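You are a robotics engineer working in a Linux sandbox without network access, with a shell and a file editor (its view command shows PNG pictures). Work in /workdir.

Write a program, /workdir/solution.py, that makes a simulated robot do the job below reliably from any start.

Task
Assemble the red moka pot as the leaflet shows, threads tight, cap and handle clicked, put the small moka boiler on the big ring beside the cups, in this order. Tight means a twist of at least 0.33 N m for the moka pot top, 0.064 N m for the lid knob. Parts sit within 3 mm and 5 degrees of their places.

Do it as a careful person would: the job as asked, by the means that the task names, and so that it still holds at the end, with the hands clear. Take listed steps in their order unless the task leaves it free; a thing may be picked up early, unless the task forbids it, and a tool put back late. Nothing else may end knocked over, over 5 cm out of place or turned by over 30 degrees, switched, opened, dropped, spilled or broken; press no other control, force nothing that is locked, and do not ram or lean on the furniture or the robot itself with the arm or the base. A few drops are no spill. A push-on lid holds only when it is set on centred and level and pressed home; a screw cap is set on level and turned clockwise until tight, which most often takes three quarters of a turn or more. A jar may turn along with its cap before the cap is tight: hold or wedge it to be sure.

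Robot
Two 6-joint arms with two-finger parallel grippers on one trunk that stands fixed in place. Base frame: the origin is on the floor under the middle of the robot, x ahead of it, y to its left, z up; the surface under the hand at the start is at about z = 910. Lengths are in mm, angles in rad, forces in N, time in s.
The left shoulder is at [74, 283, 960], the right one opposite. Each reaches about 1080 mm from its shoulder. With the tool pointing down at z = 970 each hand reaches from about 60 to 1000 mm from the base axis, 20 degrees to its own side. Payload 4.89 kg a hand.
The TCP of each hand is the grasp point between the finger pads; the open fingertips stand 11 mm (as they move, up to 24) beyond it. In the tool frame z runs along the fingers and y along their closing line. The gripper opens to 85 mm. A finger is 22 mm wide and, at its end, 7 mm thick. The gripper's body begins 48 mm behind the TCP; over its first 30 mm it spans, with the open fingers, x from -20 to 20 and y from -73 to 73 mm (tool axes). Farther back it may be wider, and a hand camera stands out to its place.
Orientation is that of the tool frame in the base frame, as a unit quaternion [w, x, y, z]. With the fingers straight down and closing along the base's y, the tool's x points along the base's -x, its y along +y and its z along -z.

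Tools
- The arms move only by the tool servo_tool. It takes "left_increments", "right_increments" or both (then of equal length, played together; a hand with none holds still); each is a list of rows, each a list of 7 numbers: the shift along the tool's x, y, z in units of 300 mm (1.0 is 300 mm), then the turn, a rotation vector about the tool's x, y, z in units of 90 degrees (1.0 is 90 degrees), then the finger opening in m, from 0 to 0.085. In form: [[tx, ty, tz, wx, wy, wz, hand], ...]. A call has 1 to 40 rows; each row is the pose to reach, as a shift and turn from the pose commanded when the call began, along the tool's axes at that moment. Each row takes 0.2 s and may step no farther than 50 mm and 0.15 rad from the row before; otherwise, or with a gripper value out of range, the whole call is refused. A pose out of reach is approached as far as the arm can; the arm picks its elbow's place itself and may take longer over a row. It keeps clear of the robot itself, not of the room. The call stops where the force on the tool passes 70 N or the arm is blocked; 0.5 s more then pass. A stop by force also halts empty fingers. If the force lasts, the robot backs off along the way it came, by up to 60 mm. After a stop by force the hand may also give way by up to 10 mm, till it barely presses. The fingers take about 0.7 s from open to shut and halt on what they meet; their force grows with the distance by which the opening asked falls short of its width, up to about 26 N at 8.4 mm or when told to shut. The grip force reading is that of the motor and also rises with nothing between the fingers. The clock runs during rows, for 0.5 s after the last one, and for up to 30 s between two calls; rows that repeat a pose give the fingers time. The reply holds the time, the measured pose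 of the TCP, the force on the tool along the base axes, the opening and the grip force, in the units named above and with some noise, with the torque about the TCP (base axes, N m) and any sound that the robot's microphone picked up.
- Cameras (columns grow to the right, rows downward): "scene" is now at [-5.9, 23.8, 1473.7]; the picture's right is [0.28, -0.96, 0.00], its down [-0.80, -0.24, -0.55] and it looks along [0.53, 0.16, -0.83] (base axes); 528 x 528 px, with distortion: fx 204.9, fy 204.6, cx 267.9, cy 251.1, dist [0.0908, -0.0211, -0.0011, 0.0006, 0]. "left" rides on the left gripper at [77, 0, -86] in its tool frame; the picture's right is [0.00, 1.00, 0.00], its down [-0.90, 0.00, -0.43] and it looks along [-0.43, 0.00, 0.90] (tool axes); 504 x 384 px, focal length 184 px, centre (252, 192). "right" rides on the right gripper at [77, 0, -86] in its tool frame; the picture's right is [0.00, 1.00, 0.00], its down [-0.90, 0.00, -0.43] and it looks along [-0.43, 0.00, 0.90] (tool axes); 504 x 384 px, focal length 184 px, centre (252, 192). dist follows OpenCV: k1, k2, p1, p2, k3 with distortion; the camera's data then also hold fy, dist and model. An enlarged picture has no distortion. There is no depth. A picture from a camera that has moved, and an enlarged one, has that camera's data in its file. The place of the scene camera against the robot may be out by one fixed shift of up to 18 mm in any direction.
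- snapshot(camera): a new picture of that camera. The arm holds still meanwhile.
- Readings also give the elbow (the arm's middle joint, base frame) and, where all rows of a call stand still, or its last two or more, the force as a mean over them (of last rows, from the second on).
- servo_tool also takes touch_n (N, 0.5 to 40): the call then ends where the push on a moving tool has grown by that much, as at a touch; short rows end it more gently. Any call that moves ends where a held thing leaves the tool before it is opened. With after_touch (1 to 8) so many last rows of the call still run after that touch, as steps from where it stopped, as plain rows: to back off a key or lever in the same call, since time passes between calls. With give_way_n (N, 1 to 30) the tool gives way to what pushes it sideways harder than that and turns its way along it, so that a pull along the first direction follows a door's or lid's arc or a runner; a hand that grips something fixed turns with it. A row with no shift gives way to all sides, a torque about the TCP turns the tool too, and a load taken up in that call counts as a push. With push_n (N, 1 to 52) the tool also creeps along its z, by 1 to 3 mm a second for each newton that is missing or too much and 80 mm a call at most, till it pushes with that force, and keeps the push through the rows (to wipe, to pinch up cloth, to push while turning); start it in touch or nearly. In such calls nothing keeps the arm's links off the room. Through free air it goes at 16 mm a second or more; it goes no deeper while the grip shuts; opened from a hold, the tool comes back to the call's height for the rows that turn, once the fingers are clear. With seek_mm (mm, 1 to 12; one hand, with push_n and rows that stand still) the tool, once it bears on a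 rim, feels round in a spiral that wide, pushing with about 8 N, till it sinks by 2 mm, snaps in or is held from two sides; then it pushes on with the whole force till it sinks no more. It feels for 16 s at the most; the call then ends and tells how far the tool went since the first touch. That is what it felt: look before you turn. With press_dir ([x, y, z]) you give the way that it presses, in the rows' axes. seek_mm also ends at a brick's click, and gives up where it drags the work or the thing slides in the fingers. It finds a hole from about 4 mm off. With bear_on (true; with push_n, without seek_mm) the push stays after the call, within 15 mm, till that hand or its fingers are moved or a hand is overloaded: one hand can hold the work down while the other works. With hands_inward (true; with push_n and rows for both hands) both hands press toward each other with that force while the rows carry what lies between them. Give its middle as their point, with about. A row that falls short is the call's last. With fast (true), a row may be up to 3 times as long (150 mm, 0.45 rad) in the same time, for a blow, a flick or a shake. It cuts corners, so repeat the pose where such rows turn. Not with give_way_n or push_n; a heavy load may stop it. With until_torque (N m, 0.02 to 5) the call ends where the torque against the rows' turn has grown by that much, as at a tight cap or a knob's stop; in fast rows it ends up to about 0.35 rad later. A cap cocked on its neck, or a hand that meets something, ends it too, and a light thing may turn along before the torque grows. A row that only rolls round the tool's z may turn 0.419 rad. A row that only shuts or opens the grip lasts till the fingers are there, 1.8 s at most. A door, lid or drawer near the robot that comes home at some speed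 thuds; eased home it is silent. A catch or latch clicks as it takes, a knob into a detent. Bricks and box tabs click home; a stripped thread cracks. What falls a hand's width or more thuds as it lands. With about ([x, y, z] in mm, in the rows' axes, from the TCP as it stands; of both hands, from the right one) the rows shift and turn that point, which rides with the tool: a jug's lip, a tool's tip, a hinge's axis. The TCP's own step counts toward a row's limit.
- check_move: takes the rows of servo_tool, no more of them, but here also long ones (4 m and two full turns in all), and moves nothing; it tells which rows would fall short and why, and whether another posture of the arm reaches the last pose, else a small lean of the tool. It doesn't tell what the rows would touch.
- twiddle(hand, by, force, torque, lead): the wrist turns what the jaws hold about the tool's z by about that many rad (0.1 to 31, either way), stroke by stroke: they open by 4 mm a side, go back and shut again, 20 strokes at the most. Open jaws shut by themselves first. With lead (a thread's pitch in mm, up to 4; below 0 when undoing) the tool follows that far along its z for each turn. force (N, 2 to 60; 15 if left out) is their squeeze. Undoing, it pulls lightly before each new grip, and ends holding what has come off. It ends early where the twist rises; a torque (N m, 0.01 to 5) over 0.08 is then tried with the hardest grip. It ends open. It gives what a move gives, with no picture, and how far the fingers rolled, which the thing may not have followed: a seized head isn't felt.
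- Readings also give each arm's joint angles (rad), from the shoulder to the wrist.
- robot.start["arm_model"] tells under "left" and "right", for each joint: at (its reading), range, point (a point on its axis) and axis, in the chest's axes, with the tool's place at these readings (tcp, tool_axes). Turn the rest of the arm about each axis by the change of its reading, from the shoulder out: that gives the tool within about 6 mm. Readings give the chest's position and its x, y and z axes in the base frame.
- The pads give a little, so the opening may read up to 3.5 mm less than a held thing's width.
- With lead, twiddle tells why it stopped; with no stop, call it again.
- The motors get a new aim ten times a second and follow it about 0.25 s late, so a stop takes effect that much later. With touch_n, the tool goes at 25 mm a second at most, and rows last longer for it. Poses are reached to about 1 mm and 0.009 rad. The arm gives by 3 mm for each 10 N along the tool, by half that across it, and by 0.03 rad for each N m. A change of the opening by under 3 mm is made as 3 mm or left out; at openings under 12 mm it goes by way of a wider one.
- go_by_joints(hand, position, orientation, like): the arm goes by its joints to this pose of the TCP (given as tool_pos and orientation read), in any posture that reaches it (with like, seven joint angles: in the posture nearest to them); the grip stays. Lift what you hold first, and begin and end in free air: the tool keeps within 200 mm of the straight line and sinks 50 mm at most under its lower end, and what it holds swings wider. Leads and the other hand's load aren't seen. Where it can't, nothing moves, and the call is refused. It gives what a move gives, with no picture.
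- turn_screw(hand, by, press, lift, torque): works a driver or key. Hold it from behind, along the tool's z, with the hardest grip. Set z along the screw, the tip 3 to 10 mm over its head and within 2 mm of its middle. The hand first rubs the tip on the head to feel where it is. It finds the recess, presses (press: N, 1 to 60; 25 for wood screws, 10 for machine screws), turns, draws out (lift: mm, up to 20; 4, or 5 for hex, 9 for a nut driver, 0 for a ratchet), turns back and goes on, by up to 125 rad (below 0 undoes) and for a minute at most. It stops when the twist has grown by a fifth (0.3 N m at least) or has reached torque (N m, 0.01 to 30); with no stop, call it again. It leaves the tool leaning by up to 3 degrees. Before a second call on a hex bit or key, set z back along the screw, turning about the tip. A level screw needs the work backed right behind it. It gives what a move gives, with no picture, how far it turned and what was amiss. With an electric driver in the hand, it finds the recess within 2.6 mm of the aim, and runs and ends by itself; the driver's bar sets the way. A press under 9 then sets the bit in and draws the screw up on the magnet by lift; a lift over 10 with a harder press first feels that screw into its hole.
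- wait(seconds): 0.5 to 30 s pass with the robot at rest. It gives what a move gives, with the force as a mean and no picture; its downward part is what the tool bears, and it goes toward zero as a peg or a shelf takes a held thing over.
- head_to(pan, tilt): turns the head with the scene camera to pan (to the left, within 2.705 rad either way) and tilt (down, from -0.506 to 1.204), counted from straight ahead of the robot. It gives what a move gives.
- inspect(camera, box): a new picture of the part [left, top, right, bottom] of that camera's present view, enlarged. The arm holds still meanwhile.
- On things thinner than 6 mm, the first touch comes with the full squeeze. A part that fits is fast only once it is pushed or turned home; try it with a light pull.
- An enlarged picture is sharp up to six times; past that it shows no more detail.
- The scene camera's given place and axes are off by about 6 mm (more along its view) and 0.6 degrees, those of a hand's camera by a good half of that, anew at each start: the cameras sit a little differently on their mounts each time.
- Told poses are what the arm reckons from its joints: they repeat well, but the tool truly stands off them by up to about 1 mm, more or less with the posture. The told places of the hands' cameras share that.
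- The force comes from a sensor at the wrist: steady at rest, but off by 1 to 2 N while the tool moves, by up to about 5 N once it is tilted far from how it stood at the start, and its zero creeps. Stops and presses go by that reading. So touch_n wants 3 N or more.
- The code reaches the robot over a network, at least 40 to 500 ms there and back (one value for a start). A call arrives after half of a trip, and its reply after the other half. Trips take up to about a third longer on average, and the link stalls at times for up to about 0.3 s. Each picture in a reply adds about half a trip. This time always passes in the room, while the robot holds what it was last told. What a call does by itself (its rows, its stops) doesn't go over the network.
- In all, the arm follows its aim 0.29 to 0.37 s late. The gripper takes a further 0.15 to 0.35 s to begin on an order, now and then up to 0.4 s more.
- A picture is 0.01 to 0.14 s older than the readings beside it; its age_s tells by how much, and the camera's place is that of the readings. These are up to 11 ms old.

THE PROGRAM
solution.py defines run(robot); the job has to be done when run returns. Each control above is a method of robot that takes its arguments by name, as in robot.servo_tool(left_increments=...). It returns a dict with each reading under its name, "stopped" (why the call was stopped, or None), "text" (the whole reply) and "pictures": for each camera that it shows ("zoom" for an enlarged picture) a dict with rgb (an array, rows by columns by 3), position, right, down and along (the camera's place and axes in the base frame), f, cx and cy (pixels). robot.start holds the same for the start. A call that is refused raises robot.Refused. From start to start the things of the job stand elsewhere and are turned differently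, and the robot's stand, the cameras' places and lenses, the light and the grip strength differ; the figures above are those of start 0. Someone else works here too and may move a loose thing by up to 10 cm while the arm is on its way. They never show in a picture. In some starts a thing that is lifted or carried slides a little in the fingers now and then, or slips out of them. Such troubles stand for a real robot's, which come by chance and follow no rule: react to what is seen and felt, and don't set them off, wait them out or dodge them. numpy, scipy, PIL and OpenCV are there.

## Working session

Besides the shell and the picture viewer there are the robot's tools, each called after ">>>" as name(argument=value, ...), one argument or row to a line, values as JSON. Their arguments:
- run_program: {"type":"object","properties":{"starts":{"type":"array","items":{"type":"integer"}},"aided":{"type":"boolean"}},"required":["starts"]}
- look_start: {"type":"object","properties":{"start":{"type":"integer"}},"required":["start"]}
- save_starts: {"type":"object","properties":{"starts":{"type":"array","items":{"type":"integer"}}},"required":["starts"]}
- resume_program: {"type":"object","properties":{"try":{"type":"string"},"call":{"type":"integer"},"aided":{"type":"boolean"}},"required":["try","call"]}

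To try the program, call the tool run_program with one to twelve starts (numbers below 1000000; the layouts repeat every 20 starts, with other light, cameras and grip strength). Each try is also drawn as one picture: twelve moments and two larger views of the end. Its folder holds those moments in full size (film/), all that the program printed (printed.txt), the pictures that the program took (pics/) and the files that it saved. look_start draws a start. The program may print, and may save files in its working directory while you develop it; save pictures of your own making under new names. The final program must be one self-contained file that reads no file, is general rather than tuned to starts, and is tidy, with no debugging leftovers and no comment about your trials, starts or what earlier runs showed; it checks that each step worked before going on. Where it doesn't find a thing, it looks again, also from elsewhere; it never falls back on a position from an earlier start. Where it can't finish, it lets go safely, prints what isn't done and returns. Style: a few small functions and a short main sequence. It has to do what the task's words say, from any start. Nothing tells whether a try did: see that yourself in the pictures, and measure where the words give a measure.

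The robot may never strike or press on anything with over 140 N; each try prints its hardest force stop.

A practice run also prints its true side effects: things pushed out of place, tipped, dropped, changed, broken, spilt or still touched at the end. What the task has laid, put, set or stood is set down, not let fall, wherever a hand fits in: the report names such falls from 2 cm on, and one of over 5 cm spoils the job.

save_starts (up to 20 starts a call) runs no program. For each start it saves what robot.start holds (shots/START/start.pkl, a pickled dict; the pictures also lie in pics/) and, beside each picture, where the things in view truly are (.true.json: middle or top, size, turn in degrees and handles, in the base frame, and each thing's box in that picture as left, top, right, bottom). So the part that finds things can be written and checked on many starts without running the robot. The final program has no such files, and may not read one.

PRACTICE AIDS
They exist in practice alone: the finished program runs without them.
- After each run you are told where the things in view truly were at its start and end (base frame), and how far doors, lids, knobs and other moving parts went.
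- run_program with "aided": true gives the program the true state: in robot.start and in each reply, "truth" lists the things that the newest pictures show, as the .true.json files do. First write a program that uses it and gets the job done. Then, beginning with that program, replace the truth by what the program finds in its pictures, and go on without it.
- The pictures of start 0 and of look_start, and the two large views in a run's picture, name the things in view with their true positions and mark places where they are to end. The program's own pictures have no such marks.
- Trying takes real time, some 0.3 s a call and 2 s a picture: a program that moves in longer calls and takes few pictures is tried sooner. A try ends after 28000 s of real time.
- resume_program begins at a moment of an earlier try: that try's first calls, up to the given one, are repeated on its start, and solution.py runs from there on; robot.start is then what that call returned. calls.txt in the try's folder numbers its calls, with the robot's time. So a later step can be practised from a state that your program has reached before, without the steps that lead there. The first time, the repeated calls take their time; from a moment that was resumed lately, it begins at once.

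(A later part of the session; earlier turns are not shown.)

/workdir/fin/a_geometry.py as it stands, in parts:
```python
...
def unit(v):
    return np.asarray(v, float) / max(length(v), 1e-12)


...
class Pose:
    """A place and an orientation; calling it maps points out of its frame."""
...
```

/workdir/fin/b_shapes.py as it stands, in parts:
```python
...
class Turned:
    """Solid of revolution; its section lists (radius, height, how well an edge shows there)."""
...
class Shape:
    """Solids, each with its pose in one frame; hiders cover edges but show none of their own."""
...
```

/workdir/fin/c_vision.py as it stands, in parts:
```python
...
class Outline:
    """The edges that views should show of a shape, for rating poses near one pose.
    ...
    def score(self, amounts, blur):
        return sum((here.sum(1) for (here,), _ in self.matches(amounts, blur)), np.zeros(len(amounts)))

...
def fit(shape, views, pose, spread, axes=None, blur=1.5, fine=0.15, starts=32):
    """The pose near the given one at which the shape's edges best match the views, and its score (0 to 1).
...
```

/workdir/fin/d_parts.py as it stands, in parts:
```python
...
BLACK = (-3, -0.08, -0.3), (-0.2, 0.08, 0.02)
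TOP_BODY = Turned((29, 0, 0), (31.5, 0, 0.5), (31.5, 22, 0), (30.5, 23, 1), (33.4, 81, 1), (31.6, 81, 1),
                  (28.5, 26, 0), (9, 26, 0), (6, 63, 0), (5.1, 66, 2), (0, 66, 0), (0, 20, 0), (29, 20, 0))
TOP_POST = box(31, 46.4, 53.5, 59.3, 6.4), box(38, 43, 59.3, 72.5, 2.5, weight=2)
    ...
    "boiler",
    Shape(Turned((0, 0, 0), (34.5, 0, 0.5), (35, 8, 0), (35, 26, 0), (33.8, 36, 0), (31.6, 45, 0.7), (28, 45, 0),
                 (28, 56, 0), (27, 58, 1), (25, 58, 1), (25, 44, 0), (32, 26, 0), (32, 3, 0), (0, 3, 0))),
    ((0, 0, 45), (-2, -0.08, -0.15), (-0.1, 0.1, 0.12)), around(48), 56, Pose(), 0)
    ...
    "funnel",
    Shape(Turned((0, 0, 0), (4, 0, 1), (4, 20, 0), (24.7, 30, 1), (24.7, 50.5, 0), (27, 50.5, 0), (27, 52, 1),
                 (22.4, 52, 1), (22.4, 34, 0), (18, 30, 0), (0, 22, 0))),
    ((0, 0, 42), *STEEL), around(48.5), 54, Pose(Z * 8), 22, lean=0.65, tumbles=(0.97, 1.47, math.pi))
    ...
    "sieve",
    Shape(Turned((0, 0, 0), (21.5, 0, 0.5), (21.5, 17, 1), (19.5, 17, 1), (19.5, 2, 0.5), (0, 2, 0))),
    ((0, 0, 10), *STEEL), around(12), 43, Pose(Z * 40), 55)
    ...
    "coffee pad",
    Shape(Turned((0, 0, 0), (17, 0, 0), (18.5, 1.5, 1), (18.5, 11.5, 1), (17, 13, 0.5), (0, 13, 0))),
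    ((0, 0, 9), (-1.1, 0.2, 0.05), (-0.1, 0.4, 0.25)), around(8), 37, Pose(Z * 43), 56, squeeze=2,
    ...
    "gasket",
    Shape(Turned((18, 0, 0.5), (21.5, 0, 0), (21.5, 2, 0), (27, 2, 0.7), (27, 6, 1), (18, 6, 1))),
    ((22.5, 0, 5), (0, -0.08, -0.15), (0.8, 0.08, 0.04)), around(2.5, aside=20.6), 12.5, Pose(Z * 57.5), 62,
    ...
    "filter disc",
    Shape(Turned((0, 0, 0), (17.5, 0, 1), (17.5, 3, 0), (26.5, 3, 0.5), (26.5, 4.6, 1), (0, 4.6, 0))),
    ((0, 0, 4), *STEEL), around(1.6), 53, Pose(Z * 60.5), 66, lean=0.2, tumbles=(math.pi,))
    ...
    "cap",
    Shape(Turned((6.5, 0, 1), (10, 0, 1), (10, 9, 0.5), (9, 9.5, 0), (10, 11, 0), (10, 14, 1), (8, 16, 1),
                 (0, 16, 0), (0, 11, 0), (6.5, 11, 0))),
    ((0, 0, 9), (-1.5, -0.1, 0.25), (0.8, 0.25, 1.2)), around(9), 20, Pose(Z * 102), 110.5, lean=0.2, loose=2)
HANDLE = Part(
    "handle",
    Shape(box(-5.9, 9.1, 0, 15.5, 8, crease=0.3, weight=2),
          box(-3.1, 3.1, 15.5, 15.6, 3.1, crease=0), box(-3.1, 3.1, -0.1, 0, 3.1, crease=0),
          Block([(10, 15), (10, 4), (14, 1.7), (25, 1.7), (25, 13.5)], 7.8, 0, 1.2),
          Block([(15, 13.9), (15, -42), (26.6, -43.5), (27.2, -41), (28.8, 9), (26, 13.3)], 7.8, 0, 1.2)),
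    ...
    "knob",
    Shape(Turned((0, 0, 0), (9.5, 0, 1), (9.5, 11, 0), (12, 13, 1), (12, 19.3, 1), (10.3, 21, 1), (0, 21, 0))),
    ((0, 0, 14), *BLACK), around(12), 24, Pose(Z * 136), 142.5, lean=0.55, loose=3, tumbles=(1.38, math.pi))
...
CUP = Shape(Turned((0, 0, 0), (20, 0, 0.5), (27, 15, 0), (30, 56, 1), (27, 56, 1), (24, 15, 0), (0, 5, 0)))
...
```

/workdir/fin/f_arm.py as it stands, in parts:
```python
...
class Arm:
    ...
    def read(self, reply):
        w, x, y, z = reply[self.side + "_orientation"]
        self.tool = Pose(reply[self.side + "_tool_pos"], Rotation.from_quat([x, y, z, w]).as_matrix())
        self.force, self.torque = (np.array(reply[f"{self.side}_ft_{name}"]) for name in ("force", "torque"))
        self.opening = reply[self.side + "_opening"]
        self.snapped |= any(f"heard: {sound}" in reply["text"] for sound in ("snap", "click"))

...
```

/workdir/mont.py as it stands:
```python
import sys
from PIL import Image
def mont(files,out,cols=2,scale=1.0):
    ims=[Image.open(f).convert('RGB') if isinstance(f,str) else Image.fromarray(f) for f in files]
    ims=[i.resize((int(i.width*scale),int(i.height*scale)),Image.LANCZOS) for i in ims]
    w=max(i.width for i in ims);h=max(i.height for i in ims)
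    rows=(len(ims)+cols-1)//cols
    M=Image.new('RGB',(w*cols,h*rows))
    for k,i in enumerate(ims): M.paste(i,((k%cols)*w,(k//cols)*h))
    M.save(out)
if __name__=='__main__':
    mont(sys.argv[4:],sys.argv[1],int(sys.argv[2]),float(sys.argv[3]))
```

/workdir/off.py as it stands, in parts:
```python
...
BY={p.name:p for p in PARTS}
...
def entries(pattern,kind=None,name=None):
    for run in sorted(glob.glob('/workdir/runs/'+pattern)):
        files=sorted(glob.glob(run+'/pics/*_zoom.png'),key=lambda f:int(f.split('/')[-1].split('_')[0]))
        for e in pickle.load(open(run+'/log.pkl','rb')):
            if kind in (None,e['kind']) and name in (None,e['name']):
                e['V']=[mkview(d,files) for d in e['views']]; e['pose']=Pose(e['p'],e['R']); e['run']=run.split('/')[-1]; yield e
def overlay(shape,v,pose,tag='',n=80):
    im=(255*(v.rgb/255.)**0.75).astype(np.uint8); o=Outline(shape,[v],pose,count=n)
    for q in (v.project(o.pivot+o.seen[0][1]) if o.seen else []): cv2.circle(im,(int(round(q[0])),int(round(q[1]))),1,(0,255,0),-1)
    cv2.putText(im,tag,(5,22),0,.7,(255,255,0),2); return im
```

```bash
cd /workdir; cat fin/e_scene.py fin/f_arm.py; cat dev_common.py dev_collect.py off.py mk2.sh
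```

```text
# ---------------------------------------------------------------- the counter

class Scene:
    """Top view of the counter: its boards, the things found on it and clutter that was not recognised."""
    ORIGIN, STEP, SIZE = np.array([150, -900]), 3, (300, 560)
    CLUTTER_TOP = COUNTER + 60

    def __init__(self):
        self.floor = np.full(self.SIZE, COUNTER, np.float32)
        self.clutter = np.zeros(self.SIZE, np.float32)
        self.things = {}

    def map_surfaces(self, views):
        """Boards show by their colour; the counter is bare where the views agree on its pattern."""
        size, bare = (2 * self.SIZE[0], 2 * self.SIZE[1]), 0
        for level in (COUNTER, BOARD):
            grid, total, squares, count = plane_grid(self.ORIGIN, size, level, self.STEP / 2), 0, 0, 0
            for view in views:
                grey, seen = view.colours(grid)[..., 0], view.sees(grid, 10)
                pattern = grey - smooth(grey, 3)
                pattern *= seen / np.sqrt(smooth(pattern ** 2, 3) + 1e-6)
                total, squares, count = total + pattern, squares + pattern ** 2, count + seen
            bare = np.maximum(bare, smooth(total ** 2 - squares, 3) / (smooth(squares * (count - 1), 3) + 0.1))
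        self.clutter = np.clip((0.65 - bare[::2, ::2]) / 0.4, 0, 1).astype(np.float32)
        grid, wood = plane_grid(self.ORIGIN, self.SIZE, BOARD, self.STEP), 0
        for view in views:
            colours = view.colours(grid)
            wooden = ((colours > (-0.8, 0.06, 0.04)) & (colours < (0.6, 0.21, 0.25))).all(-1)
            wood = wood + view.sees(grid) * (wooden - 0.5)
        mask = cv2.morphologyEx((wood > 0).astype(np.uint8), cv2.MORPH_OPEN, np.ones((7, 7)))
        for contour in cv2.findContours(mask, cv2.RETR_EXTERNAL, cv2.CHAIN_APPROX_SIMPLE)[0]:
            if cv2.contourArea(contour) * self.STEP ** 2 > 120 ** 2:
                cv2.fillConvexPoly(self.floor, cv2.convexHull(contour), BOARD)

    def cells(self, points):
        return np.clip(np.round((points[..., :2] - self.ORIGIN) / self.STEP), 0, np.array(self.SIZE) - 1).astype(int)

    def lookup(self, image, points):
        cells = self.cells(points)
        return image[cells[..., 0], cells[..., 1]]

    def heights(self, without=(), margin=3):
        """Height of everything known, each thing widened by margin."""
        image = self.floor.copy()
        for name, (shape, pose) in self.things.items():
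            for solid, at in shape.placed(pose) if name not in without else ():
                corners, layer = at(solid.corners), np.zeros_like(image)
                hull = cv2.convexHull(self.cells(corners)[:, ::-1].astype(np.int32))
                image = np.maximum(image, cv2.fillConvexPoly(layer, hull, float(corners[:, 2].max())))
        width = 2 * round(margin / self.STEP) + 1
        return cv2.dilate(image, cv2.getStructuringElement(cv2.MORPH_ELLIPSE, (width, width)))

    def overlap(self, heights, points):
        return float((self.lookup(heights, points) - points[:, 2]).max())

    def crowding(self, points):
        """How far, from 0 to 1, the points reach into clutter."""
        return float((self.lookup(self.clutter, points) * (self.CLUTTER_TOP - points[:, 2]) / 60).max(initial=0))

    def free_spot(self, near):
        """The place next to near that has the most level, bare room round it."""
        heights = self.heights()
        taken = (self.clutter > 0.5) | (heights > self.floor + 9) | (cv2.erode(heights, np.ones((3, 3))) < heights - 4)
        room = cv2.distanceTransform((~taken).astype(np.uint8), cv2.DIST_L2, 5) * self.STEP
        grid = plane_grid(self.ORIGIN, self.SIZE, 0, self.STEP) + self.floor[..., None] * Z
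        merit = np.minimum(room, 70) - 0.12 * np.linalg.norm(grid - near, axis=-1)
        return grid[np.unravel_index(merit.argmax(), self.SIZE)]


# ---------------------------------------------------------------- the arms

CAMERA = Pose([77, 0, -86], turn(Y * -0.443) @ np.c_[Y, -X, Z])
FOCAL, IMAGE = 184.4, np.array([504, 384])
WIDE_BOX = [110, 0, 394, 216]   # the part of a hand camera's view that the fingers leave free
ROLL_LIMIT = 2.98
HOVER = 50


def hand_points(opening):
    """Points on the outside of the gripper and its camera, in the tool frame."""
    end, half = finger_reach(max(0, opening - 12)), opening / 2
    finger = np.array([(11, half, end), (11, half + 7, end), (11, half + 13.5, end - 7), (14, half + 18, end - 37),
                       (20, 63 + opening / 8.5, -48), (20, 0, -48)])
    finger = np.concatenate([np.linspace(a, b, 4) for a, b in zip(finger, finger[1:])])
    return np.concatenate([*(finger * (x, y, 1) for x in (-1, 0, 1) for y in (-1, 1)),
                           list(itertools.product((-58, 45, 75, 107), (-25, 0, 25), (-76, -120))),
                           *(55 * circle(8) - Z * z for z in (110, 200))])


class Arm:
    def __init__(self, robot, side, scene):
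        self.robot, self.side, self.scene = robot, side, scene
        self.mirror = np.array([1, 1 if side == "right" else -1, 1])
        self.base = np.array([60, -420, 960]) * self.mirror
        self.mount, self.white = np.zeros(6), 0.0
        self.load = None    # the part in the hand, and its pose in the tool frame
        self.snapped = False
        self.read(robot.start)
        self.asked = min(85, self.opening)

    def read(self, reply):
        w, x, y, z = reply[self.side + "_orientation"]
        self.tool = Pose(reply[self.side + "_tool_pos"], Rotation.from_quat([x, y, z, w]).as_matrix())
        self.force, self.torque = (np.array(reply[f"{self.side}_ft_{name}"]) for name in ("force", "torque"))
        self.opening = reply[self.side + "_opening"]
        self.snapped |= any(f"heard: {sound}" in reply["text"] for sound in ("snap", "click"))

    def held(self):
        return self.tool @ self.load[1]

    # ---- reach and room

    def posture(self, tool):
        """Last joint's angle, which falls while tightening, and points along the arm; None if out of reach."""
        z, x = tool.axis * self.mirror, tool.R[:, 0] * self.mirror
        wrist = (tool.p - self.base) * self.mirror - 242 * z
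        if length(wrist[:2]) < 220:
            return None
        pan = math.atan2(wrist[1], wrist[0]) - math.asin(134 / length(wrist[:2]))
        ahead, aside = turn(Z * pan).T[:2]
        link = unit(np.cross(z, aside))
        end = wrist - 100 * link - 134 * aside
        if not 200 < length(end) < 806:
            return None
        bend = math.acos((length(end) ** 2 + 425 ** 2 - 392 ** 2) / (2 * 425 * length(end)))
        elbow = 425 * turn(aside * -bend) @ unit(end)
        points = np.concatenate([np.linspace(elbow, end, 7), [wrist - 100 * link, wrist]])
        roll = math.atan2(-x @ np.cross(z, link), -x @ link) * -self.mirror[1]
        return roll, points * self.mirror + self.base

    def reaches(self, tool):
        posture = self.posture(tool)
        return posture is not None and abs(posture[0]) < ROLL_LIMIT

    def within_reach(self, tool):
        """The pose, or the nearest one at its height that the arm reaches."""
        outward = (tool.p - self.base) * (1, 1, 0)
        for shift in range(0, 300, 10):
            moved = tool + unit(outward) * (shift if length(outward) < 500 else -shift)
            if self.posture(moved):
                return moved
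        raise Trouble(f"the {self.side} arm cannot reach {tool.p.round()}")

    def body(self, tool, opening):
        """Points on the hand and on the underside of the arm."""
        links = self.posture(self.within_reach(tool))[1]
        return np.r_[tool(hand_points(opening)), links - 55 * Z, (links[:, None] + 50 * circle(6) - 30 * Z).reshape(-1, 3)]

    def laden(self, tool):
        """The same, with what the hand holds."""
        load = (tool @ self.load[1])(self.load[0].shape.corners) if self.load else np.zeros((0, 3))
        return np.r_[self.body(tool, self.asked), load]

    def choose(self, options, opening, without=()):
        """Of options (penalty, tool pose, ...), the one that is in reach and leaves the hand the most room."""
        tight, wide = self.scene.heights(without), self.scene.heights(without, 12)

        def cost(option):
            penalty, tool = option[:2]
            points = self.body(tool, opening)
            return (penalty + 3 * max(0, self.scene.overlap(tight, points) + 1) + 2 * self.scene.crowding(points)
                    + 0.2 * np.clip(self.scene.overlap(wide, points), 0, 15)
                    + 0.1 * length(turn_vector(self.tool.R.T @ tool.R)))

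        options = [o for o in options if self.reaches(o[1]) and self.reaches(o[1].back(HOVER))]
        if not options:
            raise Trouble(f"it is out of the {self.side} arm's reach")
        return min(options, key=cost)

    # ---- moves

    def play(self, poses, **options):
        """One call through the poses; tells whether a touch or a torque that options ask for ended it."""
        rows = [[*(step.p / 300), *(turn_vector(step.R) / (math.pi / 2)), self.asked / 1000]
                for step in (self.tool.inverse() @ pose for pose in poses)]
        reply = self.robot.servo_tool(**{self.side + "_increments": rows}, **options)
        self.read(reply)
        stopped = reply["stopped"]
        if stopped and "left the tool" in stopped:
            self.let_go_of()
            raise Trouble("it slipped out of the fingers")
        if stopped and not options:
            raise Trouble(stopped)
        return bool(stopped)

    def let_go_of(self):
        """Books what the hand held as lying where it is now."""
        if self.load:
            self.scene.things[self.load[0].name] = self.load[0].shape, self.held()
        self.load = None

    def path(self, start, goal, step):
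        """Poses along a straight line, turning the way round that the last joint allows."""
        vector = turn_vector(start.R.T @ goal.R)

        def at(t, spin=0.0):
            return Pose(start.p + (goal.p - start.p) * t, start.R @ turn(vector * t) @ turn(Z * spin * t))

        rolls = np.unwrap([posture[0] for t in np.linspace(0, 1, 12) if (posture := self.posture(at(t)))] or [0])
        spin = math.copysign(math.tau, rolls[-1]) if abs(rolls[-1]) > math.pi else 0.0
        angle = length(vector + spin * Z) + (length(vector[:2]) / 2 if spin else 0)
        count = max(1, math.ceil(length(goal.p - start.p) / step), math.ceil(angle / 0.14))
        return [at((k + 1) / count, spin) for k in range(count)]

    def move(self, goal, step=45, **options):
        poses = self.path(self.tool, goal, step)
        return any(self.play(poses[k:k + 20], **options) for k in range(0, len(poses), 20))

    def settle(self, goal, step=20):
        for _ in range(5):
            self.move(goal, step)
            if length(self.tool.p - goal.p) < 0.25:
                return
        if length(self.tool.p - goal.p) > 1.5:
            raise Trouble(f"the {self.side} arm does not get to {goal.p.round()}")

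    def feel(self, goal, touch=4, slow=8):
        """Goes straight to goal, creeping for the last slow mm, unless it touches something; tells if it did."""
        way = goal.p - self.tool.p
        if length(way) > slow + 2 and self.move(goal + unit(way) * -slow, 5, touch_n=touch):
            return True
        return self.move(goal, 2, touch_n=touch)

    def grip(self, opening):
        self.asked = min(85, max(0, opening))
        self.play([self.tool])

    def travel(self, goal, opening=None, step=45):
        """Goes to goal, passing over everything that stands on the way."""
        heights = np.maximum(self.scene.heights(margin=18), Scene.CLUTTER_TOP) + 20
        height = min(self.tool.p[2], goal.p[2])
        while True:
            start, end = (self.within_reach(pose + Z * max(0, height - pose.p[2])) for pose in (self.tool, goal))
            poses = [start, *self.path(start, end, 25)]
            if height > 1350 or all(self.scene.overlap(heights, self.laden(pose)) < 0 for pose in poses):
                break
            height += 15
        for via in (start, end):
            if length(via.p - self.tool.p) > 3 and length(via.p - goal.p) > 3:
                self.move(via, step)
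            self.asked = self.asked if opening is None else min(85, opening)
        self.move(goal, step)

    def park(self):
        self.travel(Pose(np.array([330, -600, 1300]) * self.mirror, DOWN))

    # ---- looks

    def picture(self, box):
        return self.robot.inspect(camera=self.side, box=[float(edge) for edge in box])["pictures"]["zoom"]

    def view(self, picture):
        return View(picture, self.mount, self.white, (self.tool, self.opening))

    def look(self, point, size):
        """An enlarged view, size mm high, round point."""
        x, y, depth = (self.tool @ CAMERA).inverse()(point)
        half = np.clip(size * FOCAL / depth / IMAGE[1], 1 / 6, 0.9) * IMAGE / 2
        centre = np.clip(IMAGE / 2 + FOCAL * np.array([x, y]) / depth, half, IMAGE - half)
        return self.view(self.picture([*(centre - half), *(centre + half)]))

    def viewpoints(self, point, R, distance):
        """Two poses with orientation R from which the camera sees point from well apart."""
        heights, poses = np.maximum(self.scene.heights(margin=18), Scene.CLUTTER_TOP) + 20, []
        for x, y in itertools.product((-0.12, -0.45, 0.2), (-0.45, 0, 0.45)):
            ray = R @ unit((x, y, 1))
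            for far in distance + np.arange(0, 200, 25):
                tool = Pose(point - ray * far - R @ CAMERA.p, R)
                if self.reaches(tool) and self.scene.overlap(heights, self.laden(tool)) < 0:
                    poses.append((ray, far * (1 + abs(x + 0.12) * (2.5 if self.load else 1)), tool))
                    break
        if len(poses) < 2:
            raise Trouble(f"the {self.side} arm cannot look at {point.round()}")
        pair = max(itertools.combinations(poses, 2), key=lambda p: length(p[0][0] - p[1][0]) / (p[0][1] + p[1][1]))
        return sorted((tool for *_, tool in pair), key=lambda tool: length(tool.p - self.tool.p))

    def look_twice(self, point, size, R, distance=190):
        views = []
        for tool in self.viewpoints(point, R, distance):
            self.travel(tool)
            self.play([tool])
            views.append(self.look(point, size))
        return views


import pickle, time, json, builtins
np.set_printoptions(precision=2, suppress=True, linewidth=200)
NAMES={'boiler':'small moka boiler','funnel':'moka pot funnel','sieve':'sieve insert','coffee pad':'coffee pad','gasket':'rubber gasket','filter disc':'filter disc','top':'moka pot top','cap':'splash cap','handle':'moka pot handle','lid':'moka pot lid','knob':'lid knob'}
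LOG=[]; TRUTH={}; COUNT=[0,0]
class Spy:
    def __init__(s,robot): s.r=robot; s.start=robot.start; s.Refused=robot.Refused; s.note(robot.start); s.trace=open('trace.txt','w')
    def note(s,r):
        t=r.get('truth') or []
        for x in (t['things'] if isinstance(t,dict) else t): TRUTH[x['name']]=x
    def __getattr__(s,k):
        def call(**kw):
            r=getattr(s.r,k)(**kw); s.note(r); COUNT[1]+=1
            if k=='inspect': r['pictures']['zoom']['n']=COUNT[0]; COUNT[0]+=1
            h=kw.get('camera') or ('left' if 'left_increments' in kw else 'right')
            e=' | '.join(x for x in r['text'].split('\n') if not x.startswith(('clock','left_','right_','chest','head pan')) and 'joints allow' not in x)
            if k=='servo_tool': print(COUNT[1],r['clock'],h[0],len(kw[h+'_increments']),{a:b for a,b in kw.items() if 'incr' not in a} or '',r[h+'_tool_pos'],'F',r[h+'_ft_force'],'T',r[h+'_ft_torque'],'g',r[h+'_opening'],r[h+'_grasp_force'],'J6',r[h+'_joint angles'][-1],e[:150],file=s.trace,flush=True)
            else: print(COUNT[1],k,h,COUNT[0]-1,file=s.trace,flush=True)
            return r
        return call
_init=View.__init__
def _vinit(self,picture,*a,**k): _init(self,picture,*a,**k); self.n=picture.get('n')
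View.__init__=_vinit
def vdump(v): return dict(n=v.n,eye=v.eye,axes=v.axes,f=v.f,centre=v.centre,white=v.white,hand=v.hand and (v.hand[0].p,v.hand[0].R,v.hand[1]))
def record(kind,name,views,pose,score,**more):
    LOG.append(dict(kind=kind,name=name,views=[vdump(v) for v in views],p=pose.p,R=pose.R,score=score,call=COUNT[1],truth=TRUTH.get(NAMES.get(name,name)),**more))
    pickle.dump(LOG,open('log.pkl','wb'))
def tfoot(name):
    t=TRUTH[NAMES.get(name,name)]; return np.array([*t['centre'][:2],t['centre'][2]-t['size'][2]/2])
SURVEY={'left':[((480,500,1230),0,0),((640,480,1230),0,0),((560,360,1230),0,1.5),((620,300,1150),-.4,0),((480,300,1150),.4,0),((540,250,1100),0,-2.2),((520,150,1230),0,-1.5),((640,130,1230),0,0),((470,100,1230),0,0),((480,-130,1230),0,0)],
'right':[((470,-270,1240),0,0),((520,-100,1230),0,1.5),((540,50,1100),0,2.2),((480,50,1150),.4,0),((580,30,1150),-.4,0),((520,-50,1230),0,-1.5),((680,-100,1230),0,0),((700,-300,1250),0,0),((780,-200,1250),0,0)]}
def run(robot):
    robot=Spy(robot); scene=Scene(); L,G=Arm(robot,'left',scene),Arm(robot,'right',scene); V=[]
    for a in (G,L):
        a.move(a.tool+Z*max(0,1280-a.tool.p[2])); a.park()
    for a in (G,L):
        P=[]
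        for p,t,yaw in SURVEY[a.side]:
            tool=Pose(p,pointing(X*t-Z,yaw)); a.move(tool); a.play([tool]); P.append(a.picture(WIDE_BOX))
        a.mount,a.white=calibrate(P),counter_colour(P); V+=[View(p,a.mount,a.white) for p in P]
        if a is G: a.park()
    record('survey','all',V,Pose(),0,T=dict(TRUTH),mounts=(L.mount,G.mount))
    scene.map_surfaces(V)
    b=TRUTH.get('moka pot leaflet')
    if b: scene.things['leaflet']=LEAFLET,Pose([*b['centre'][:2],910],turn(Z*np.radians(b['yaw']+90)))@Pose([-96,210,0])
    else: print('no leaflet'); return
    for part in PARTS:
        pose=Pose(tfoot(part.name))
        if part is HANDLE: pose=Pose(np.array(TRUTH[NAMES['handle']]['centre'])+[14,11.5,0],np.c_[-Y,-Z,X])
        if part is TOP: pose=Pose(pose.p,turn(Z*np.radians(TRUTH[NAMES['top']]['yaw'])))@Pose([-3.3,0,0])
        scene.things[part.name]=part.shape,pose
    for part in PARTS:
        pose=scene.things[part.name][1]; S=part.shape
        opts=[(10*abs(l),pose@h@Pose(R=turn(Y*l))@Pose(-Z*finger_reach(part.width)),l) for h in part.holds for l in (0,.18,-.18,.35,-.35,.52,-.52)]
        try:
            _,tool,l=L.choose(opts,part.width+12,[part.name]); L.asked=min(85,part.width+12)
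            W=L.look_twice(pose(S.middle),1.25*S.size+25,tool.R)
            L.travel(tool.back(HOVER+S.height*.3)); L.settle(tool.back(HOVER+S.height*.3)); W.append(L.look(pose(S.middle),1.25*S.size+15))
            q,sc=fit(S,W,pose,(3,3,3,.15,.15,.1*part.keyed)); record('close',part.name,W,q,sc)
            print(part.name,'lean',l,'d',(q.p-pose.p).round(1),'tilt',round(math.degrees(q.tilt),1),TRUTH[NAMES[part.name]]['tilt'],round(sc,2))
        except Trouble as e: print(part.name,e)
    c=tfoot('espresso cup')
    try: W=L.look_twice(c+Z*28,100,DOWN); record('close','espresso cup',W,Pose(c),0)
    except Trouble as e: print(e)
    L.park()
import glob,pickle,sys,json
from PIL import Image
from mont import mont
exec('\n'.join(open(f).read() for f in sorted(glob.glob('/workdir/fin/[a-y]_*.py'))))
np.set_printoptions(precision=2,suppress=True,linewidth=200)
BY={p.name:p for p in PARTS}
def mkview(d,files):
    v=View.__new__(View); v.eye,v.axes,v.f,v.centre,v.white=d['eye'],d['axes'],d['f'],d['centre'],d['white']
    v.hand=d['hand'] and (Pose(*d['hand'][:2]),d['hand'][2]); v.maps={}; v.rgb=np.array(Image.open(files[d['n']]).convert('RGB')); return v
def entries(pattern,kind=None,name=None):
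    for run in sorted(glob.glob('/workdir/runs/'+pattern)):
        files=sorted(glob.glob(run+'/pics/*_zoom.png'),key=lambda f:int(f.split('/')[-1].split('_')[0]))
        for e in pickle.load(open(run+'/log.pkl','rb')):
            if kind in (None,e['kind']) and name in (None,e['name']):
                e['V']=[mkview(d,files) for d in e['views']]; e['pose']=Pose(e['p'],e['R']); e['run']=run.split('/')[-1]; yield e
def overlay(shape,v,pose,tag='',n=80):
    im=(255*(v.rgb/255.)**0.75).astype(np.uint8); o=Outline(shape,[v],pose,count=n)
    for q in (v.project(o.pivot+o.seen[0][1]) if o.seen else []): cv2.circle(im,(int(round(q[0])),int(round(q[1]))),1,(0,255,0),-1)
    cv2.putText(im,tag,(5,22),0,.7,(255,255,0),2); return im
#!/bin/bash
cat fin/[a-y]_*.py "$@" > solution.py; python3 -c "exec(open('solution.py').read())"
```

```bash
cd /workdir; cat runs/031_start3/printed.txt | head -40; grep -n "\[33[0-9]" runs/031_start3/trace.txt | cut -c1-330 | tail -20
```

```text
boiler lean 0 d [-0.4 -2.4 -0.8] tilt 0.2 0 0.39
funnel lean 0 d [ 0.2 -0.3 -0.6] tilt 1.2 0 0.47
sieve lean 0 d [-0.6  1.7 -1.6] tilt 10.2 14 0.44
coffee pad lean 0 d [-0.3  0.2 -1.4] tilt 0.6 0 0.46
gasket lean 0 d [-1.   0.5 -0.4] tilt 1.0 0 0.39
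filter disc lean 0 d [-0.2  0.9 -0.3] tilt 1.3 0 0.58
top lean 0 d [-0.5  0.8 -0.8] tilt 0.3 0 0.49
cap lean 0 d [-1.   1.2 -1.1] tilt 3.6 0 0.45
handle the left arm does not get to [ 332. -171.  989.]
lid lean 0 d [ 0.5 -0.1 -1.4] tilt 4.1 4 0.54
knob lean 0 d [-0.5  1.1 -0.8] tilt 2.5 0 0.42
33:33 50.4 r 13  [330.9, -600.5, 1297.5] F [0.0, -0.4, 0.0] T [0.03, 0.02, -0.01] g 85.2 0.0 J6 -1.026 
```

View /workdir/start0/pics/000_scene.png

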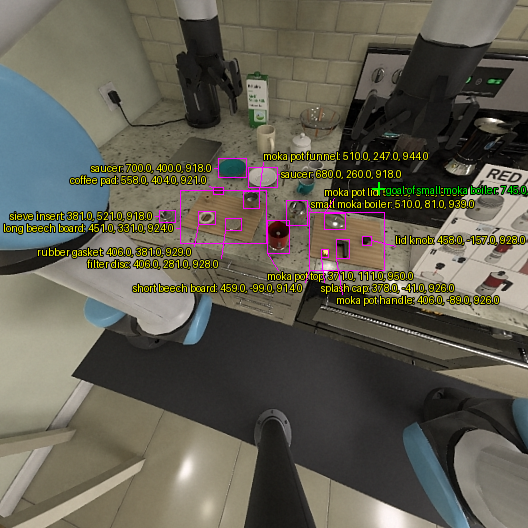

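```bash
cd /workdir; grep -n -- "-1[67][0-9]\.[0-9], 9[89]" runs/031_start3/trace.txt | cut -c1-400 | tail -20; awk 'NR>=215 && NR<=245' runs/031_start3/trace.txt | cut -c1-300 | head -5; wc -l runs/031_start3/trace.txt
```

```text
215 262.1 l 1  [506.0, -75.0, 1015.0] F [0.1, -0.2, 0.3] T [0.04, 0.02, 0.0] g 36.0 0.0 J6 1.943 
216 263.0 l 1  [507.0, -74.8, 1013.9] F [0.2, 0.0, -0.1] T [0.0, 0.05, 0.0] g 36.0 0.1 J6 1.941 
217 inspect left 48
218 264.8 l 4  [356.4, -34.9, 1013.6] F [0.2, 0.1, 0.2] T [0.0, 0.05, -0.01] g 36.0 0.1 J6 2.056 
219 265.8 l 1  [356.3, -34.9, 1014.8] F [0.5, -0.3, -0.7] T [0.06, 0.08, -0.01] g 36.0 0.2 J6 2.051 
237 runs/031_start3/trace.txt
```

```bash
cd /workdir; sed -n '165,200p' runs/031_start3/trace.txt | cut -c1-330
```

```text
165 207.8 l 1  [392.3, -246.2, 1068.3] F [-0.3, 0.2, 0.0] T [-0.01, -0.03, 0.0] g 79.2 0.1 J6 1.81 
166 inspect left 39
167 210.6 l 5  [445.7, -43.6, 1026.4] F [-0.3, -0.2, 0.3] T [0.04, -0.05, 0.0] g 31.7 0.0 J6 1.44 
168 211.6 l 1  [444.4, -44.9, 1027.2] F [-0.5, 0.4, 0.1] T [-0.07, -0.08, 0.0] g 31.7 0.0 J6 1.442 
169 inspect left 40
170 213.4 l 4  [321.2, 80.8, 1027.3] F [-0.2, -0.5, 0.3] T [0.1, -0.03, 0.0] g 31.7 0.1 J6 1.379 
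171 214.3 l 1  [321.3, 80.3, 1027.0] F [0.0, -0.5, 0.4] T [0.08, -0.02, -0.01] g 31.7 0.1 J6 1.381 
172 inspect left 41
173 215.9 l 3  [343.9, -20.7, 1026.6] F [-0.4, 0.4, 0.6] T [-0.08, -0.04, 0.0] g 31.7 0.1 J6 1.527 
174 216.9 l 1  [345.2, -19.7, 997.8] F [0.4, -0.4, 0.9] T [0.05, 0.05, 0.01] g 31.7 0.1 J6 1.524 
175 217.9 l 1  [345.2, -20.7, 996.9] F [0.1, -0.1, 0.5] T [0.02, 0.01, 0.02] g 31.7 0.1 J6 1.525 
176 218.9 l 1  [345.2, -19.8, 998.2] F [-0.4, 0.0, 0.7] T [0.02, -0.04, 0.01] g 31.7 0.0 J6 1.511 
177 219.9 l 1  [345.1, -19.7, 997.1] F [0.0, -0.1, 0.4] T [0.02, 0.0, 0.01] g 31.7 0.2 J6 1.52 
178 220.9 l 1  [345.0, -19.6, 997.2] F [0.1, 0.5, -0.1] T [-0.06, 0.01, 0.0] g 31.7 0.1 J6 1.52 
179 221.9 l 1  [345.3, -20.7, 997.3] F [-0.2, -0.2, 0.1] T [0.04, -0.03, 0.0] g 31.7 0.0 J6 1.525 
180 inspect left 42
181 224.3 l 1  [344.3, -21.2, 1027.7] F [0.4, 0.6, -0.5] T [-0.08, 0.06, -0.03] g 25.7 0.1 J6 1.527 
182 226.5 l 7  [393.4, -72.9, 1028.5] F [-1.1, 1.1, 0.3] T [-0.15, -0.14, -0.08] g 25.7 0.0 J6 0.848 
183 227.5 l 1  [393.8, -73.9, 1028.7] F [-0.8, 1.1, 0.3] T [-0.15, -0.1, -0.08] g 25.7 0.1 J6 0.838 
184 inspect left 43
185 228.7 l 1  [393.7, -74.0, 1043.3] F [-0.7, 0.1, 0.5] T [-0.02, -0.09, 0.01] g 25.7 0.1 J6 0.838 
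186 230.3 l 4  [378.5, -238.2, 1047.3] F [-0.4, 0.8, 1.0] T [-0.11, -0.01, -0.07] g 25.7 0.1 J6 1.021 
187 231.2 l 1  [379.6, -239.0, 1047.2] F [-0.6, 0.9, 0.7] T [-0.11, -0.05, -0.05] g 25.7 0.1 J6 1.018 
188 inspect left 44
189 232.6 l 2  [376.6, -234.7, 1047.1] F [-0.4, 0.1, 0.4] T [0.0, -0.07, -0.01] g 25.7 0.0 J6 1.018 left hand out of reach, approached as far as the arm can: row 1 (row 1: the arm would meet the other arm; short by 36.0 mm and 0.0 rad)
190 233.6 l 3  [375.3, -231.8, 1045.3] F [-0.3, 0.0, 1.0] T [-0.01, -0.02, 0.0] g 25.7 0.0 J6 1.018 left hand out of reach, approached as far as the arm can: row 1 (row 1: the arm would meet the other arm; short by 28.0 mm and 0.0 rad)
191 234.6 l 5  [375.2, -231.8, 1045.1] F [0.2, 0.4, 0.8] T [-0.07, 0.04, -0.03] g 25.7 0.1 J6 1.018 left hand out of reach, approached as far as the arm can: row 1 (row 1: the arm would meet the other arm; short by 19.0 mm and 0.0 rad)
192 235.6 l 5  [375.3, -231.8, 1045.1] F [-0.6, 0.4, 0.7] T [-0.05, -0.06, -0.02] g 25.7 0.0 J6 1.018 left hand out of reach, approached as far as the arm can: row 1 (row 1: the arm would meet the other arm; short by 19.0 mm and 0.0 rad)
193 236.6 l 5  [375.2, -231.8, 1045.2] F [-0.4, 0.0, 1.0] T [-0.01, -0.03, 0.0] g 25.7 0.1 J6 1.018 left hand out of reach, approached as far as the arm can: row 1 (row 1: the arm would meet the other arm; short by 19.0 mm and 0.0 rad)
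194 237.6 l 5  [375.2, -231.8, 1045.1] F [-0.5, 0.2, 0.7] T [-0.03, -0.06, -0.01] g 25.7 0.0 J6 1.018 left hand out of reach, approached as far as the arm can: row 1 (row 1: the arm would meet the other arm; short by 19.0 mm and 0.0 rad)
195 238.6 l 5  [375.2, -231.8, 1045.1] F [-0.1, 0.0, 0.8] T [0.0, -0.01, 0.01] g 25.7 0.1 J6 1.018 left hand out of reach, approached as far as the arm can: row 1 (row 1: the arm would meet the other arm; short by 19.0 mm and 0.0 rad)
196 240.5 l 1  [375.2, -231.8, 1045.1] F [0.0, 0.1, 0.8] T [-0.02, 0.02, 0.0] g 79.9 0.1 J6 1.018 left hand out of reach, approached as far as the arm can: row 1 (row 1: the arm would meet the other arm; short by 26.0 mm and 0.0 rad)
197 242.3 l 5  [565.5, -233.0, 1071.5] F [-0.5, -0.2, 0.5] T [0.01, -0.07, -0.01] g 79.9 0.0 J6 1.016 
198 243.5 l 2  [577.9, -249.0, 1011.4] F [0.1, -0.4, 0.5] T [0.05, 0.01, 0.01] g 79.9 0.0 J6 1.019 
199 244.5 l 1  [578.1, -249.9, 1011.4] F [-0.1, -0.2, -0.1] T [0.03, -0.01, 0.01] g 79.9 0.1 J6 1.018 
200 inspect left 45
```

```bash
cd /workdir; export OMP_NUM_THREADS=1 OPENBLAS_NUM_THREADS=1
cat > t_close.py <<'EOF'
from off import *
import collections
R=collections.defaultdict(list)
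for e in entries('031*','close'):
    if e['name'] not in BY: continue
    part=BY[e['name']]; t=e['truth']
    q,sc=fit(part.shape,e['V'],e['pose'],(3,3,3,.15,.15,.1*part.keyed))
    if t['tilt']==0 and part is not HANDLE:
        foot=np.array([*t['centre'][:2],t['centre'][2]-t['size'][2]/2])
        R[part.name].append([*(q.p-foot),math.degrees(q.tilt),sc])
    elif part is HANDLE: R[part.name].append([0,0,q(part.shape.middle)[2]-t['centre'][2],math.degrees(q.tilt),sc])
for n,a in R.items():
    a=np.array(a); print(f'{n:12s}',len(a),'mean',a.mean(0),'sd',a.std(0),'min sc',a[:,4].min().round(2))
EOF
python3 t_close.py
python3 - <<'EOF'
s=open('fin/d_parts.py').read()
def rep(a,b):
    global s
    assert a in s,a
    s=s.replace(a,b)
rep('''TOP_BODY = Turned((29, 0, 0), (31.5, 0, 0.5), (31.5, 22, 0), (30.5, 23, 1), (33.4, 81, 1), (31.6, 81, 1),
                  (28.5, 26, 0), (9, 26, 0), (6, 63, 0), (5.1, 66, 2), (0, 66, 0), (0, 20, 0), (29, 20, 0))''',
'''TOP_BODY = Turned((29, 0, 0), (31.5, 0, 0.5), (31.5, 22, 0), (30.5, 23, 1), (33.5, 81, 1), (31.6, 81, 1),
                  (28.5, 23, 0), (10, 23, 0), (5.9, 63.5, 1), (5.1, 65.3, 2), (0, 65.3, 0), (0, 19, 0), (29, 19, 0))''')
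rep('''(0, 0, 0), (34.5, 0, 0.5), (35, 8, 0), (35, 26, 0), (33.8, 36, 0), (31.6, 45, 0.7), (28, 45, 0),
                 (28, 56, 0), (27, 58, 1), (25, 58, 1), (25, 44, 0)''','''(0, 0, 0), (34.7, 1.5, 0.5), (35, 26, 0), (33.8, 36, 0), (31.1, 46, 0.7), (28, 46, 0),
                 (28, 56, 0), (27, 58, 1), (25.4, 57.8, 1), (25, 44, 0)''')
rep('''(27, 50.5, 0), (27, 52, 1),
                 (22.4, 52, 1), (22.4, 34, 0), (18, 30, 0), (0, 22, 0))''','''(27, 50.5, 0), (27.2, 51.7, 1),
                 (22.7, 51.7, 1), (22.4, 34, 0), (19.5, 30.5, 0.3), (2.9, 22, 2), (0, 20, 0))''')
rep('''(21.5, 0, 0.5), (21.5, 17, 1), (19.5, 17, 1), (19.5, 2, 0.5)''','''(21.1, 0, 0.5), (21.2, 17.2, 1), (19.3, 16.8, 1), (19.3, 2, 0.5)''')
rep('''(17, 0, 0), (18.5, 1.5, 1), (18.5, 11.5, 1), (17, 13, 0.5), (0, 13, 0)''','''(16.2, 0, 0), (18.4, 2, 1), (18.4, 11, 1), (16.2, 13, 0.5), (0, 13, 0)''')
rep('''(18, 0, 0.5), (21.5, 0, 0), (21.5, 2, 0), (27, 2, 0.7), (27, 6, 1), (18, 6, 1)''','''(18.8, 0, 0.5), (21.5, 0, 0), (21.5, 2, 0), (27, 2, 0.7), (27.2, 5.8, 1), (18.9, 5.8, 1),
                 (17.8, 2.2, 0.7)''')
rep('''(17.5, 0, 1), (17.5, 3, 0), (26.5, 3, 0.5), (26.5, 4.6, 1)''','''(17.5, 0, 0.5), (17.5, 3, 0), (26.5, 3, 0.3), (26.5, 4.6, 1)''')
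rep('''(6.5, 0, 1), (10, 0, 1), (10, 9, 0.5), (9, 9.5, 0), (10, 11, 0), (10, 14, 1), (8, 16, 1),
                 (0, 16, 0), (0, 11, 0), (6.5, 11, 0))''','''(6.5, 0, 1), (9.8, 0.2, 1), (9.8, 14, 1), (7.8, 16, 1), (0, 16, 0), (0, 11, 0), (6.5, 11, 0))''')
rep('''(9.5, 0, 1), (9.5, 11, 0), (12, 13, 1), (12, 19.3, 1), (10.3, 21, 1)''','''(8.8, 0.3, 1), (9, 11, 0), (12, 13, 1), (12, 19.2, 1), (10, 21.1, 1)''')
open('fin/d_parts.py','w').write(s)
EOF
python3 t_close.py
```

```text
boiler       8 mean [ 0.81 -0.48 -0.2   0.28  0.37] sd [1.   2.23 0.43 0.07 0.03] min sc 0.32
funnel       8 mean [ 0.84 -0.   -0.15  1.26  0.45] sd [0.49 0.57 0.36 0.17 0.03] min sc 0.39
sieve        6 mean [ 0.18 -0.15 -0.08  0.89  0.43] sd [0.46 0.35 0.42 0.33 0.04] min sc 0.39
gasket       8 mean [ 0.15  0.02 -0.    0.86  0.41] sd [0.55 0.31 0.47 0.25 0.03] min sc 0.36
filter disc  8 mean [0.18 0.04 0.09 0.98 0.59] sd [0.53 0.58 0.4  0.44 0.04] min sc 0.53
cap          8 mean [-0.17  0.33 -0.86  3.51  0.46] sd [0.61 0.57 0.39 0.56 0.03] min sc 0.41
handle       7 mean [ 0.    0.   -0.73 89.55  0.5 ] sd [0.   0.   0.62 0.8  0.05] min sc 0.4
knob         8 mean [ 0.18  0.21 -0.13  1.82  0.44] sd [0.59 0.72 0.43 0.65 0.04] min sc 0.36
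top          4 mean [-1.54  2.34 -0.25  0.24  0.49] sd [1.85 2.36 0.44 0.04 0.02] min sc 0.47
lid          3 mean [ 0.32  0.25 -0.86  0.2   0.53] sd [0.73 0.36 0.34 0.08 0.04] min sc 0.47
coffee pad   6 mean [ 0.22  0.24 -0.68  0.51  0.44] sd [0.72 0.33 0.58 0.23 0.03] min sc 0.4
boiler       8 mean [ 0.72 -0.43 -0.17  0.19  0.56] sd [1.01 2.23 0.4  0.1  0.04] min sc 0.49
funnel       8 mean [ 0.07 -0.01 -0.24  0.12  0.57] sd [0.47 0.46 0.39 0.03 0.03] min sc 0.53
sieve        6 mean [ 0.09 -0.08  0.18  0.53  0.5 ] sd [0.39 0.3  0.36 0.28 0.04] min sc 0.43
gasket       8 mean [ 0.15  0.05 -0.09  0.23  0.66] sd [0.54 0.3  0.48 0.13 0.02] min sc 0.61
filter disc  8 mean [0.18 0.04 0.08 0.98 0.6 ] sd [0.53 0.58 0.39 0.44 0.04] min sc 0.54
cap          8 mean [ 0.22  0.11 -0.4   0.27  0.63] sd [0.38 0.45 0.41 0.11 0.01] min sc 0.61
handle       7 mean [ 0.    0.   -0.73 89.55  0.5 ] sd [0.   0.   0.62 0.8  0.05] min sc 0.4
knob         8 mean [ 0.21 -0.1   0.02  0.19  0.61] sd [0.59 0.53 0.41 0.1  0.06] min sc 0.49
top          4 mean [-1.57  2.31 -0.27  0.24  0.52] sd [1.94 2.55 0.43 0.1  0.02] min sc 0.49
lid          3 mean [ 0.32  0.25 -0.86  0.2   0.53] sd [0.73 0.36 0.34 0.08 0.04] min sc 0.47
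coffee pad   6 mean [0.18 0.28 0.01 0.22 0.63] sd [0.64 0.32 0.5  0.15 0.07] min sc 0.52
```

```bash
cd /workdir; export OMP_NUM_THREADS=1 OPENBLAS_NUM_THREADS=1; cat mont.py; cat > t_cup.py <<'EOF'
from off import *
ims=[]
for e in entries('031*','close','espresso cup'):
    print(e['run'],e['truth'])
    for v in e['V']: ims.append(overlay(CUP,v,e['pose'],e['run']))
Image.fromarray(np.vstack([np.hstack([cv2.resize(i,(378,288)) for i in ims[k:k+4]]) for k in (0,4,8)])).save('pics/cup2.png')
EOF
python3 t_cup.py
```

```text
import sys
from PIL import Image
def mont(files,out,cols=2,scale=1.0):
    ims=[Image.open(f).convert('RGB') if isinstance(f,str) else Image.fromarray(f) for f in files]
    ims=[i.resize((int(i.width*scale),int(i.height*scale)),Image.LANCZOS) for i in ims]
    w=max(i.width for i in ims);h=max(i.height for i in ims)
    rows=(len(ims)+cols-1)//cols
    M=Image.new('RGB',(w*cols,h*rows))
    for k,i in enumerate(ims): M.paste(i,((k%cols)*w,(k//cols)*h))
    M.save(out)
if __name__=='__main__':
    mont(sys.argv[4:],sys.argv[1],int(sys.argv[2]),float(sys.argv[3]))
031_start10 {'name': 'espresso cup', 'centre': [850.0, 20.0, 938.0], 'size': [84.0, 60.0, 56.0], 'yaw': 110.0, 'tilt': 0, 'foot_top_z': [910.0, 966.0], 'handles': [[837.0, 56.0, 947.0]]}
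031_start12 {'name': 'espresso cup', 'centre': [695.0, 30.0, 938.0], 'size': [84.0, 60.0, 56.0], 'yaw': 150.0, 'tilt': 0, 'foot_top_z': [910.0, 966.0], 'handles': [[662.0, 49.0, 947.0]]}
031_start13 {'name': 'espresso cup', 'centre': [900.0, 120.0, 938.0], 'size': [84.0, 60.0, 56.0], 'yaw': 110.0, 'tilt': 0, 'foot_top_z': [910.0, 966.0], 'handles': [[887.0, 156.0, 947.0]]}
031_start16 {'name': 'espresso cup', 'centre': [700.0, -30.0, 938.0], 'size': [84.0, 60.0, 56.0], 'yaw': 110.0, 'tilt': 0, 'foot_top_z': [910.0, 966.0], 'handles': [[687.0, 6.0, 947.0]]}
031_start3 {'name': 'espresso cup', 'centre': [750.0, 20.0, 938.0], 'size': [84.0, 60.0, 56.0], 'yaw': 110.0, 'tilt': 0, 'foot_top_z': [910.0, 966.0], 'handles': [[737.0, 56.0, 947.0]]}
031_start5 {'name': 'espresso cup', 'centre': [700.0, 20.0, 938.0], 'size': [84.0, 60.0, 56.0], 'yaw': 110.0, 'tilt': 0, 'foot_top_z': [910.0, 966.0], 'handles': [[687.0, 56.0, 947.0]]}
031_start8 {'name': 'espresso cup', 'centre': [800.0, -30.0, 938.0], 'size': [84.0, 60.0, 56.0], 'yaw': 110.0, 'tilt': 0, 'foot_top_z': [910.0, 966.0], 'handles': [[787.0, 6.0, 947.0]]}
```

View /workdir/pics/cup2.png

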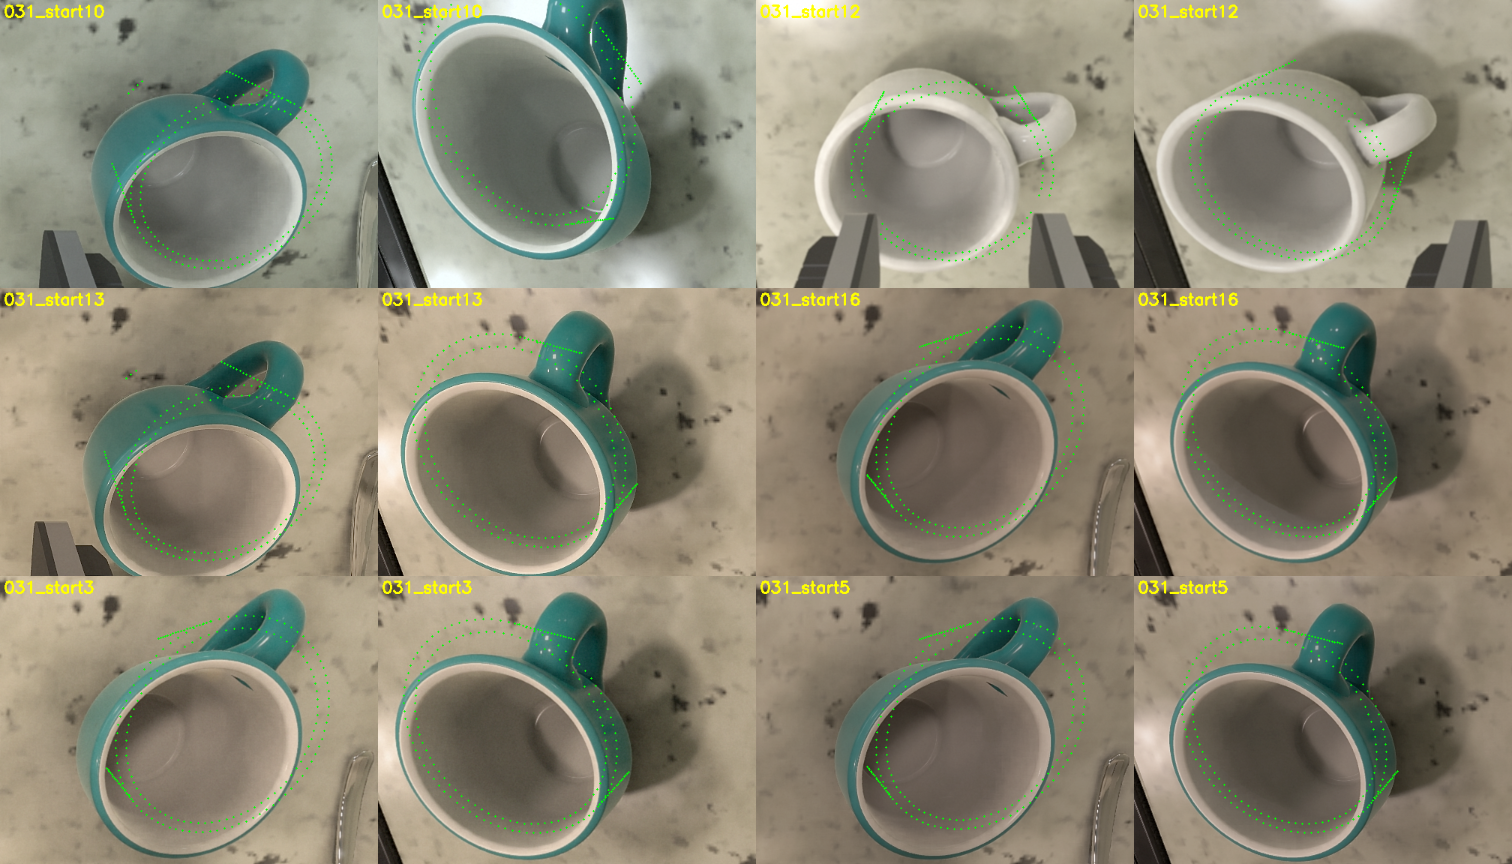

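```bash
cd /workdir; export OMP_NUM_THREADS=1 OPENBLAS_NUM_THREADS=1; cat > t_cup.py <<'EOF'
from off import *
import itertools
E=list(entries('031*','close','espresso cup'))
acc=np.zeros((80,140))
for e in E:
    t=e['truth']; c=np.array(t['centre']); d=unit((np.array(t['handles'][0])-c)*[1,1,0]); p=c-12*d; p[2]=910
    q,sc=fit(CUP,e['V'],Pose(p),(3,3,0,0,0,0)); print(e['run'],q.p-p,round(sc,2))
    for i,r in enumerate(np.arange(15,35,.25)):
        for j,z in enumerate(np.arange(0,70,.5)):
            if z<40: continue
            S=Shape(Turned((r,z,1),(r-.01,z+.01,0)))
            acc[i,j]+=Outline(S,e['V'],q).score(np.zeros((1,3)),.15)[0]/len(E) if (i%2==0) else 0
for k in np.argsort(-acc.ravel())[:25]: i,j=np.unravel_index(k,acc.shape); print(15+i*.25,j*.5,acc[i,j].round(2),end=' | ')
EOF
python3 t_cup.py
```

```text
031_start10 [0. 0. 0.] 0.0
031_start12 [0. 0. 0.] 0.0
031_start13 [0. 0. 0.] 0.0
031_start16 [0. 0. 0.] 0.0
031_start3 [0. 0. 0.] 0.0
031_start5 [0. 0. 0.] 0.0
031_start8 [0. 0. 0.] 0.0
15.0 0.0 0.0 | 15.0 0.5 0.0 | 15.0 1.0 0.0 | 15.0 1.5 0.0 | 15.0 2.0 0.0 | 15.0 2.5 0.0 | 15.0 3.0 0.0 | 15.0 3.5 0.0 | 15.0 4.0 0.0 | 15.0 4.5 0.0 | 15.0 5.0 0.0 | 15.0 5.5 0.0 | 15.0 6.0 0.0 | 15.0 6.5 0.0 | 15.0 7.0 0.0 | 15.0 7.5 0.0 | 15.0 8.0 0.0 | 15.0 8.5 0.0 | 15.0 9.0 0.0 | 15.0 9.5 0.0 | 15.0 10.0 0.0 | 15.0 10.5 0.0 | 15.0 11.0 0.0 | 15.0 11.5 0.0 | 15.0 12.0 0.0 | 
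```

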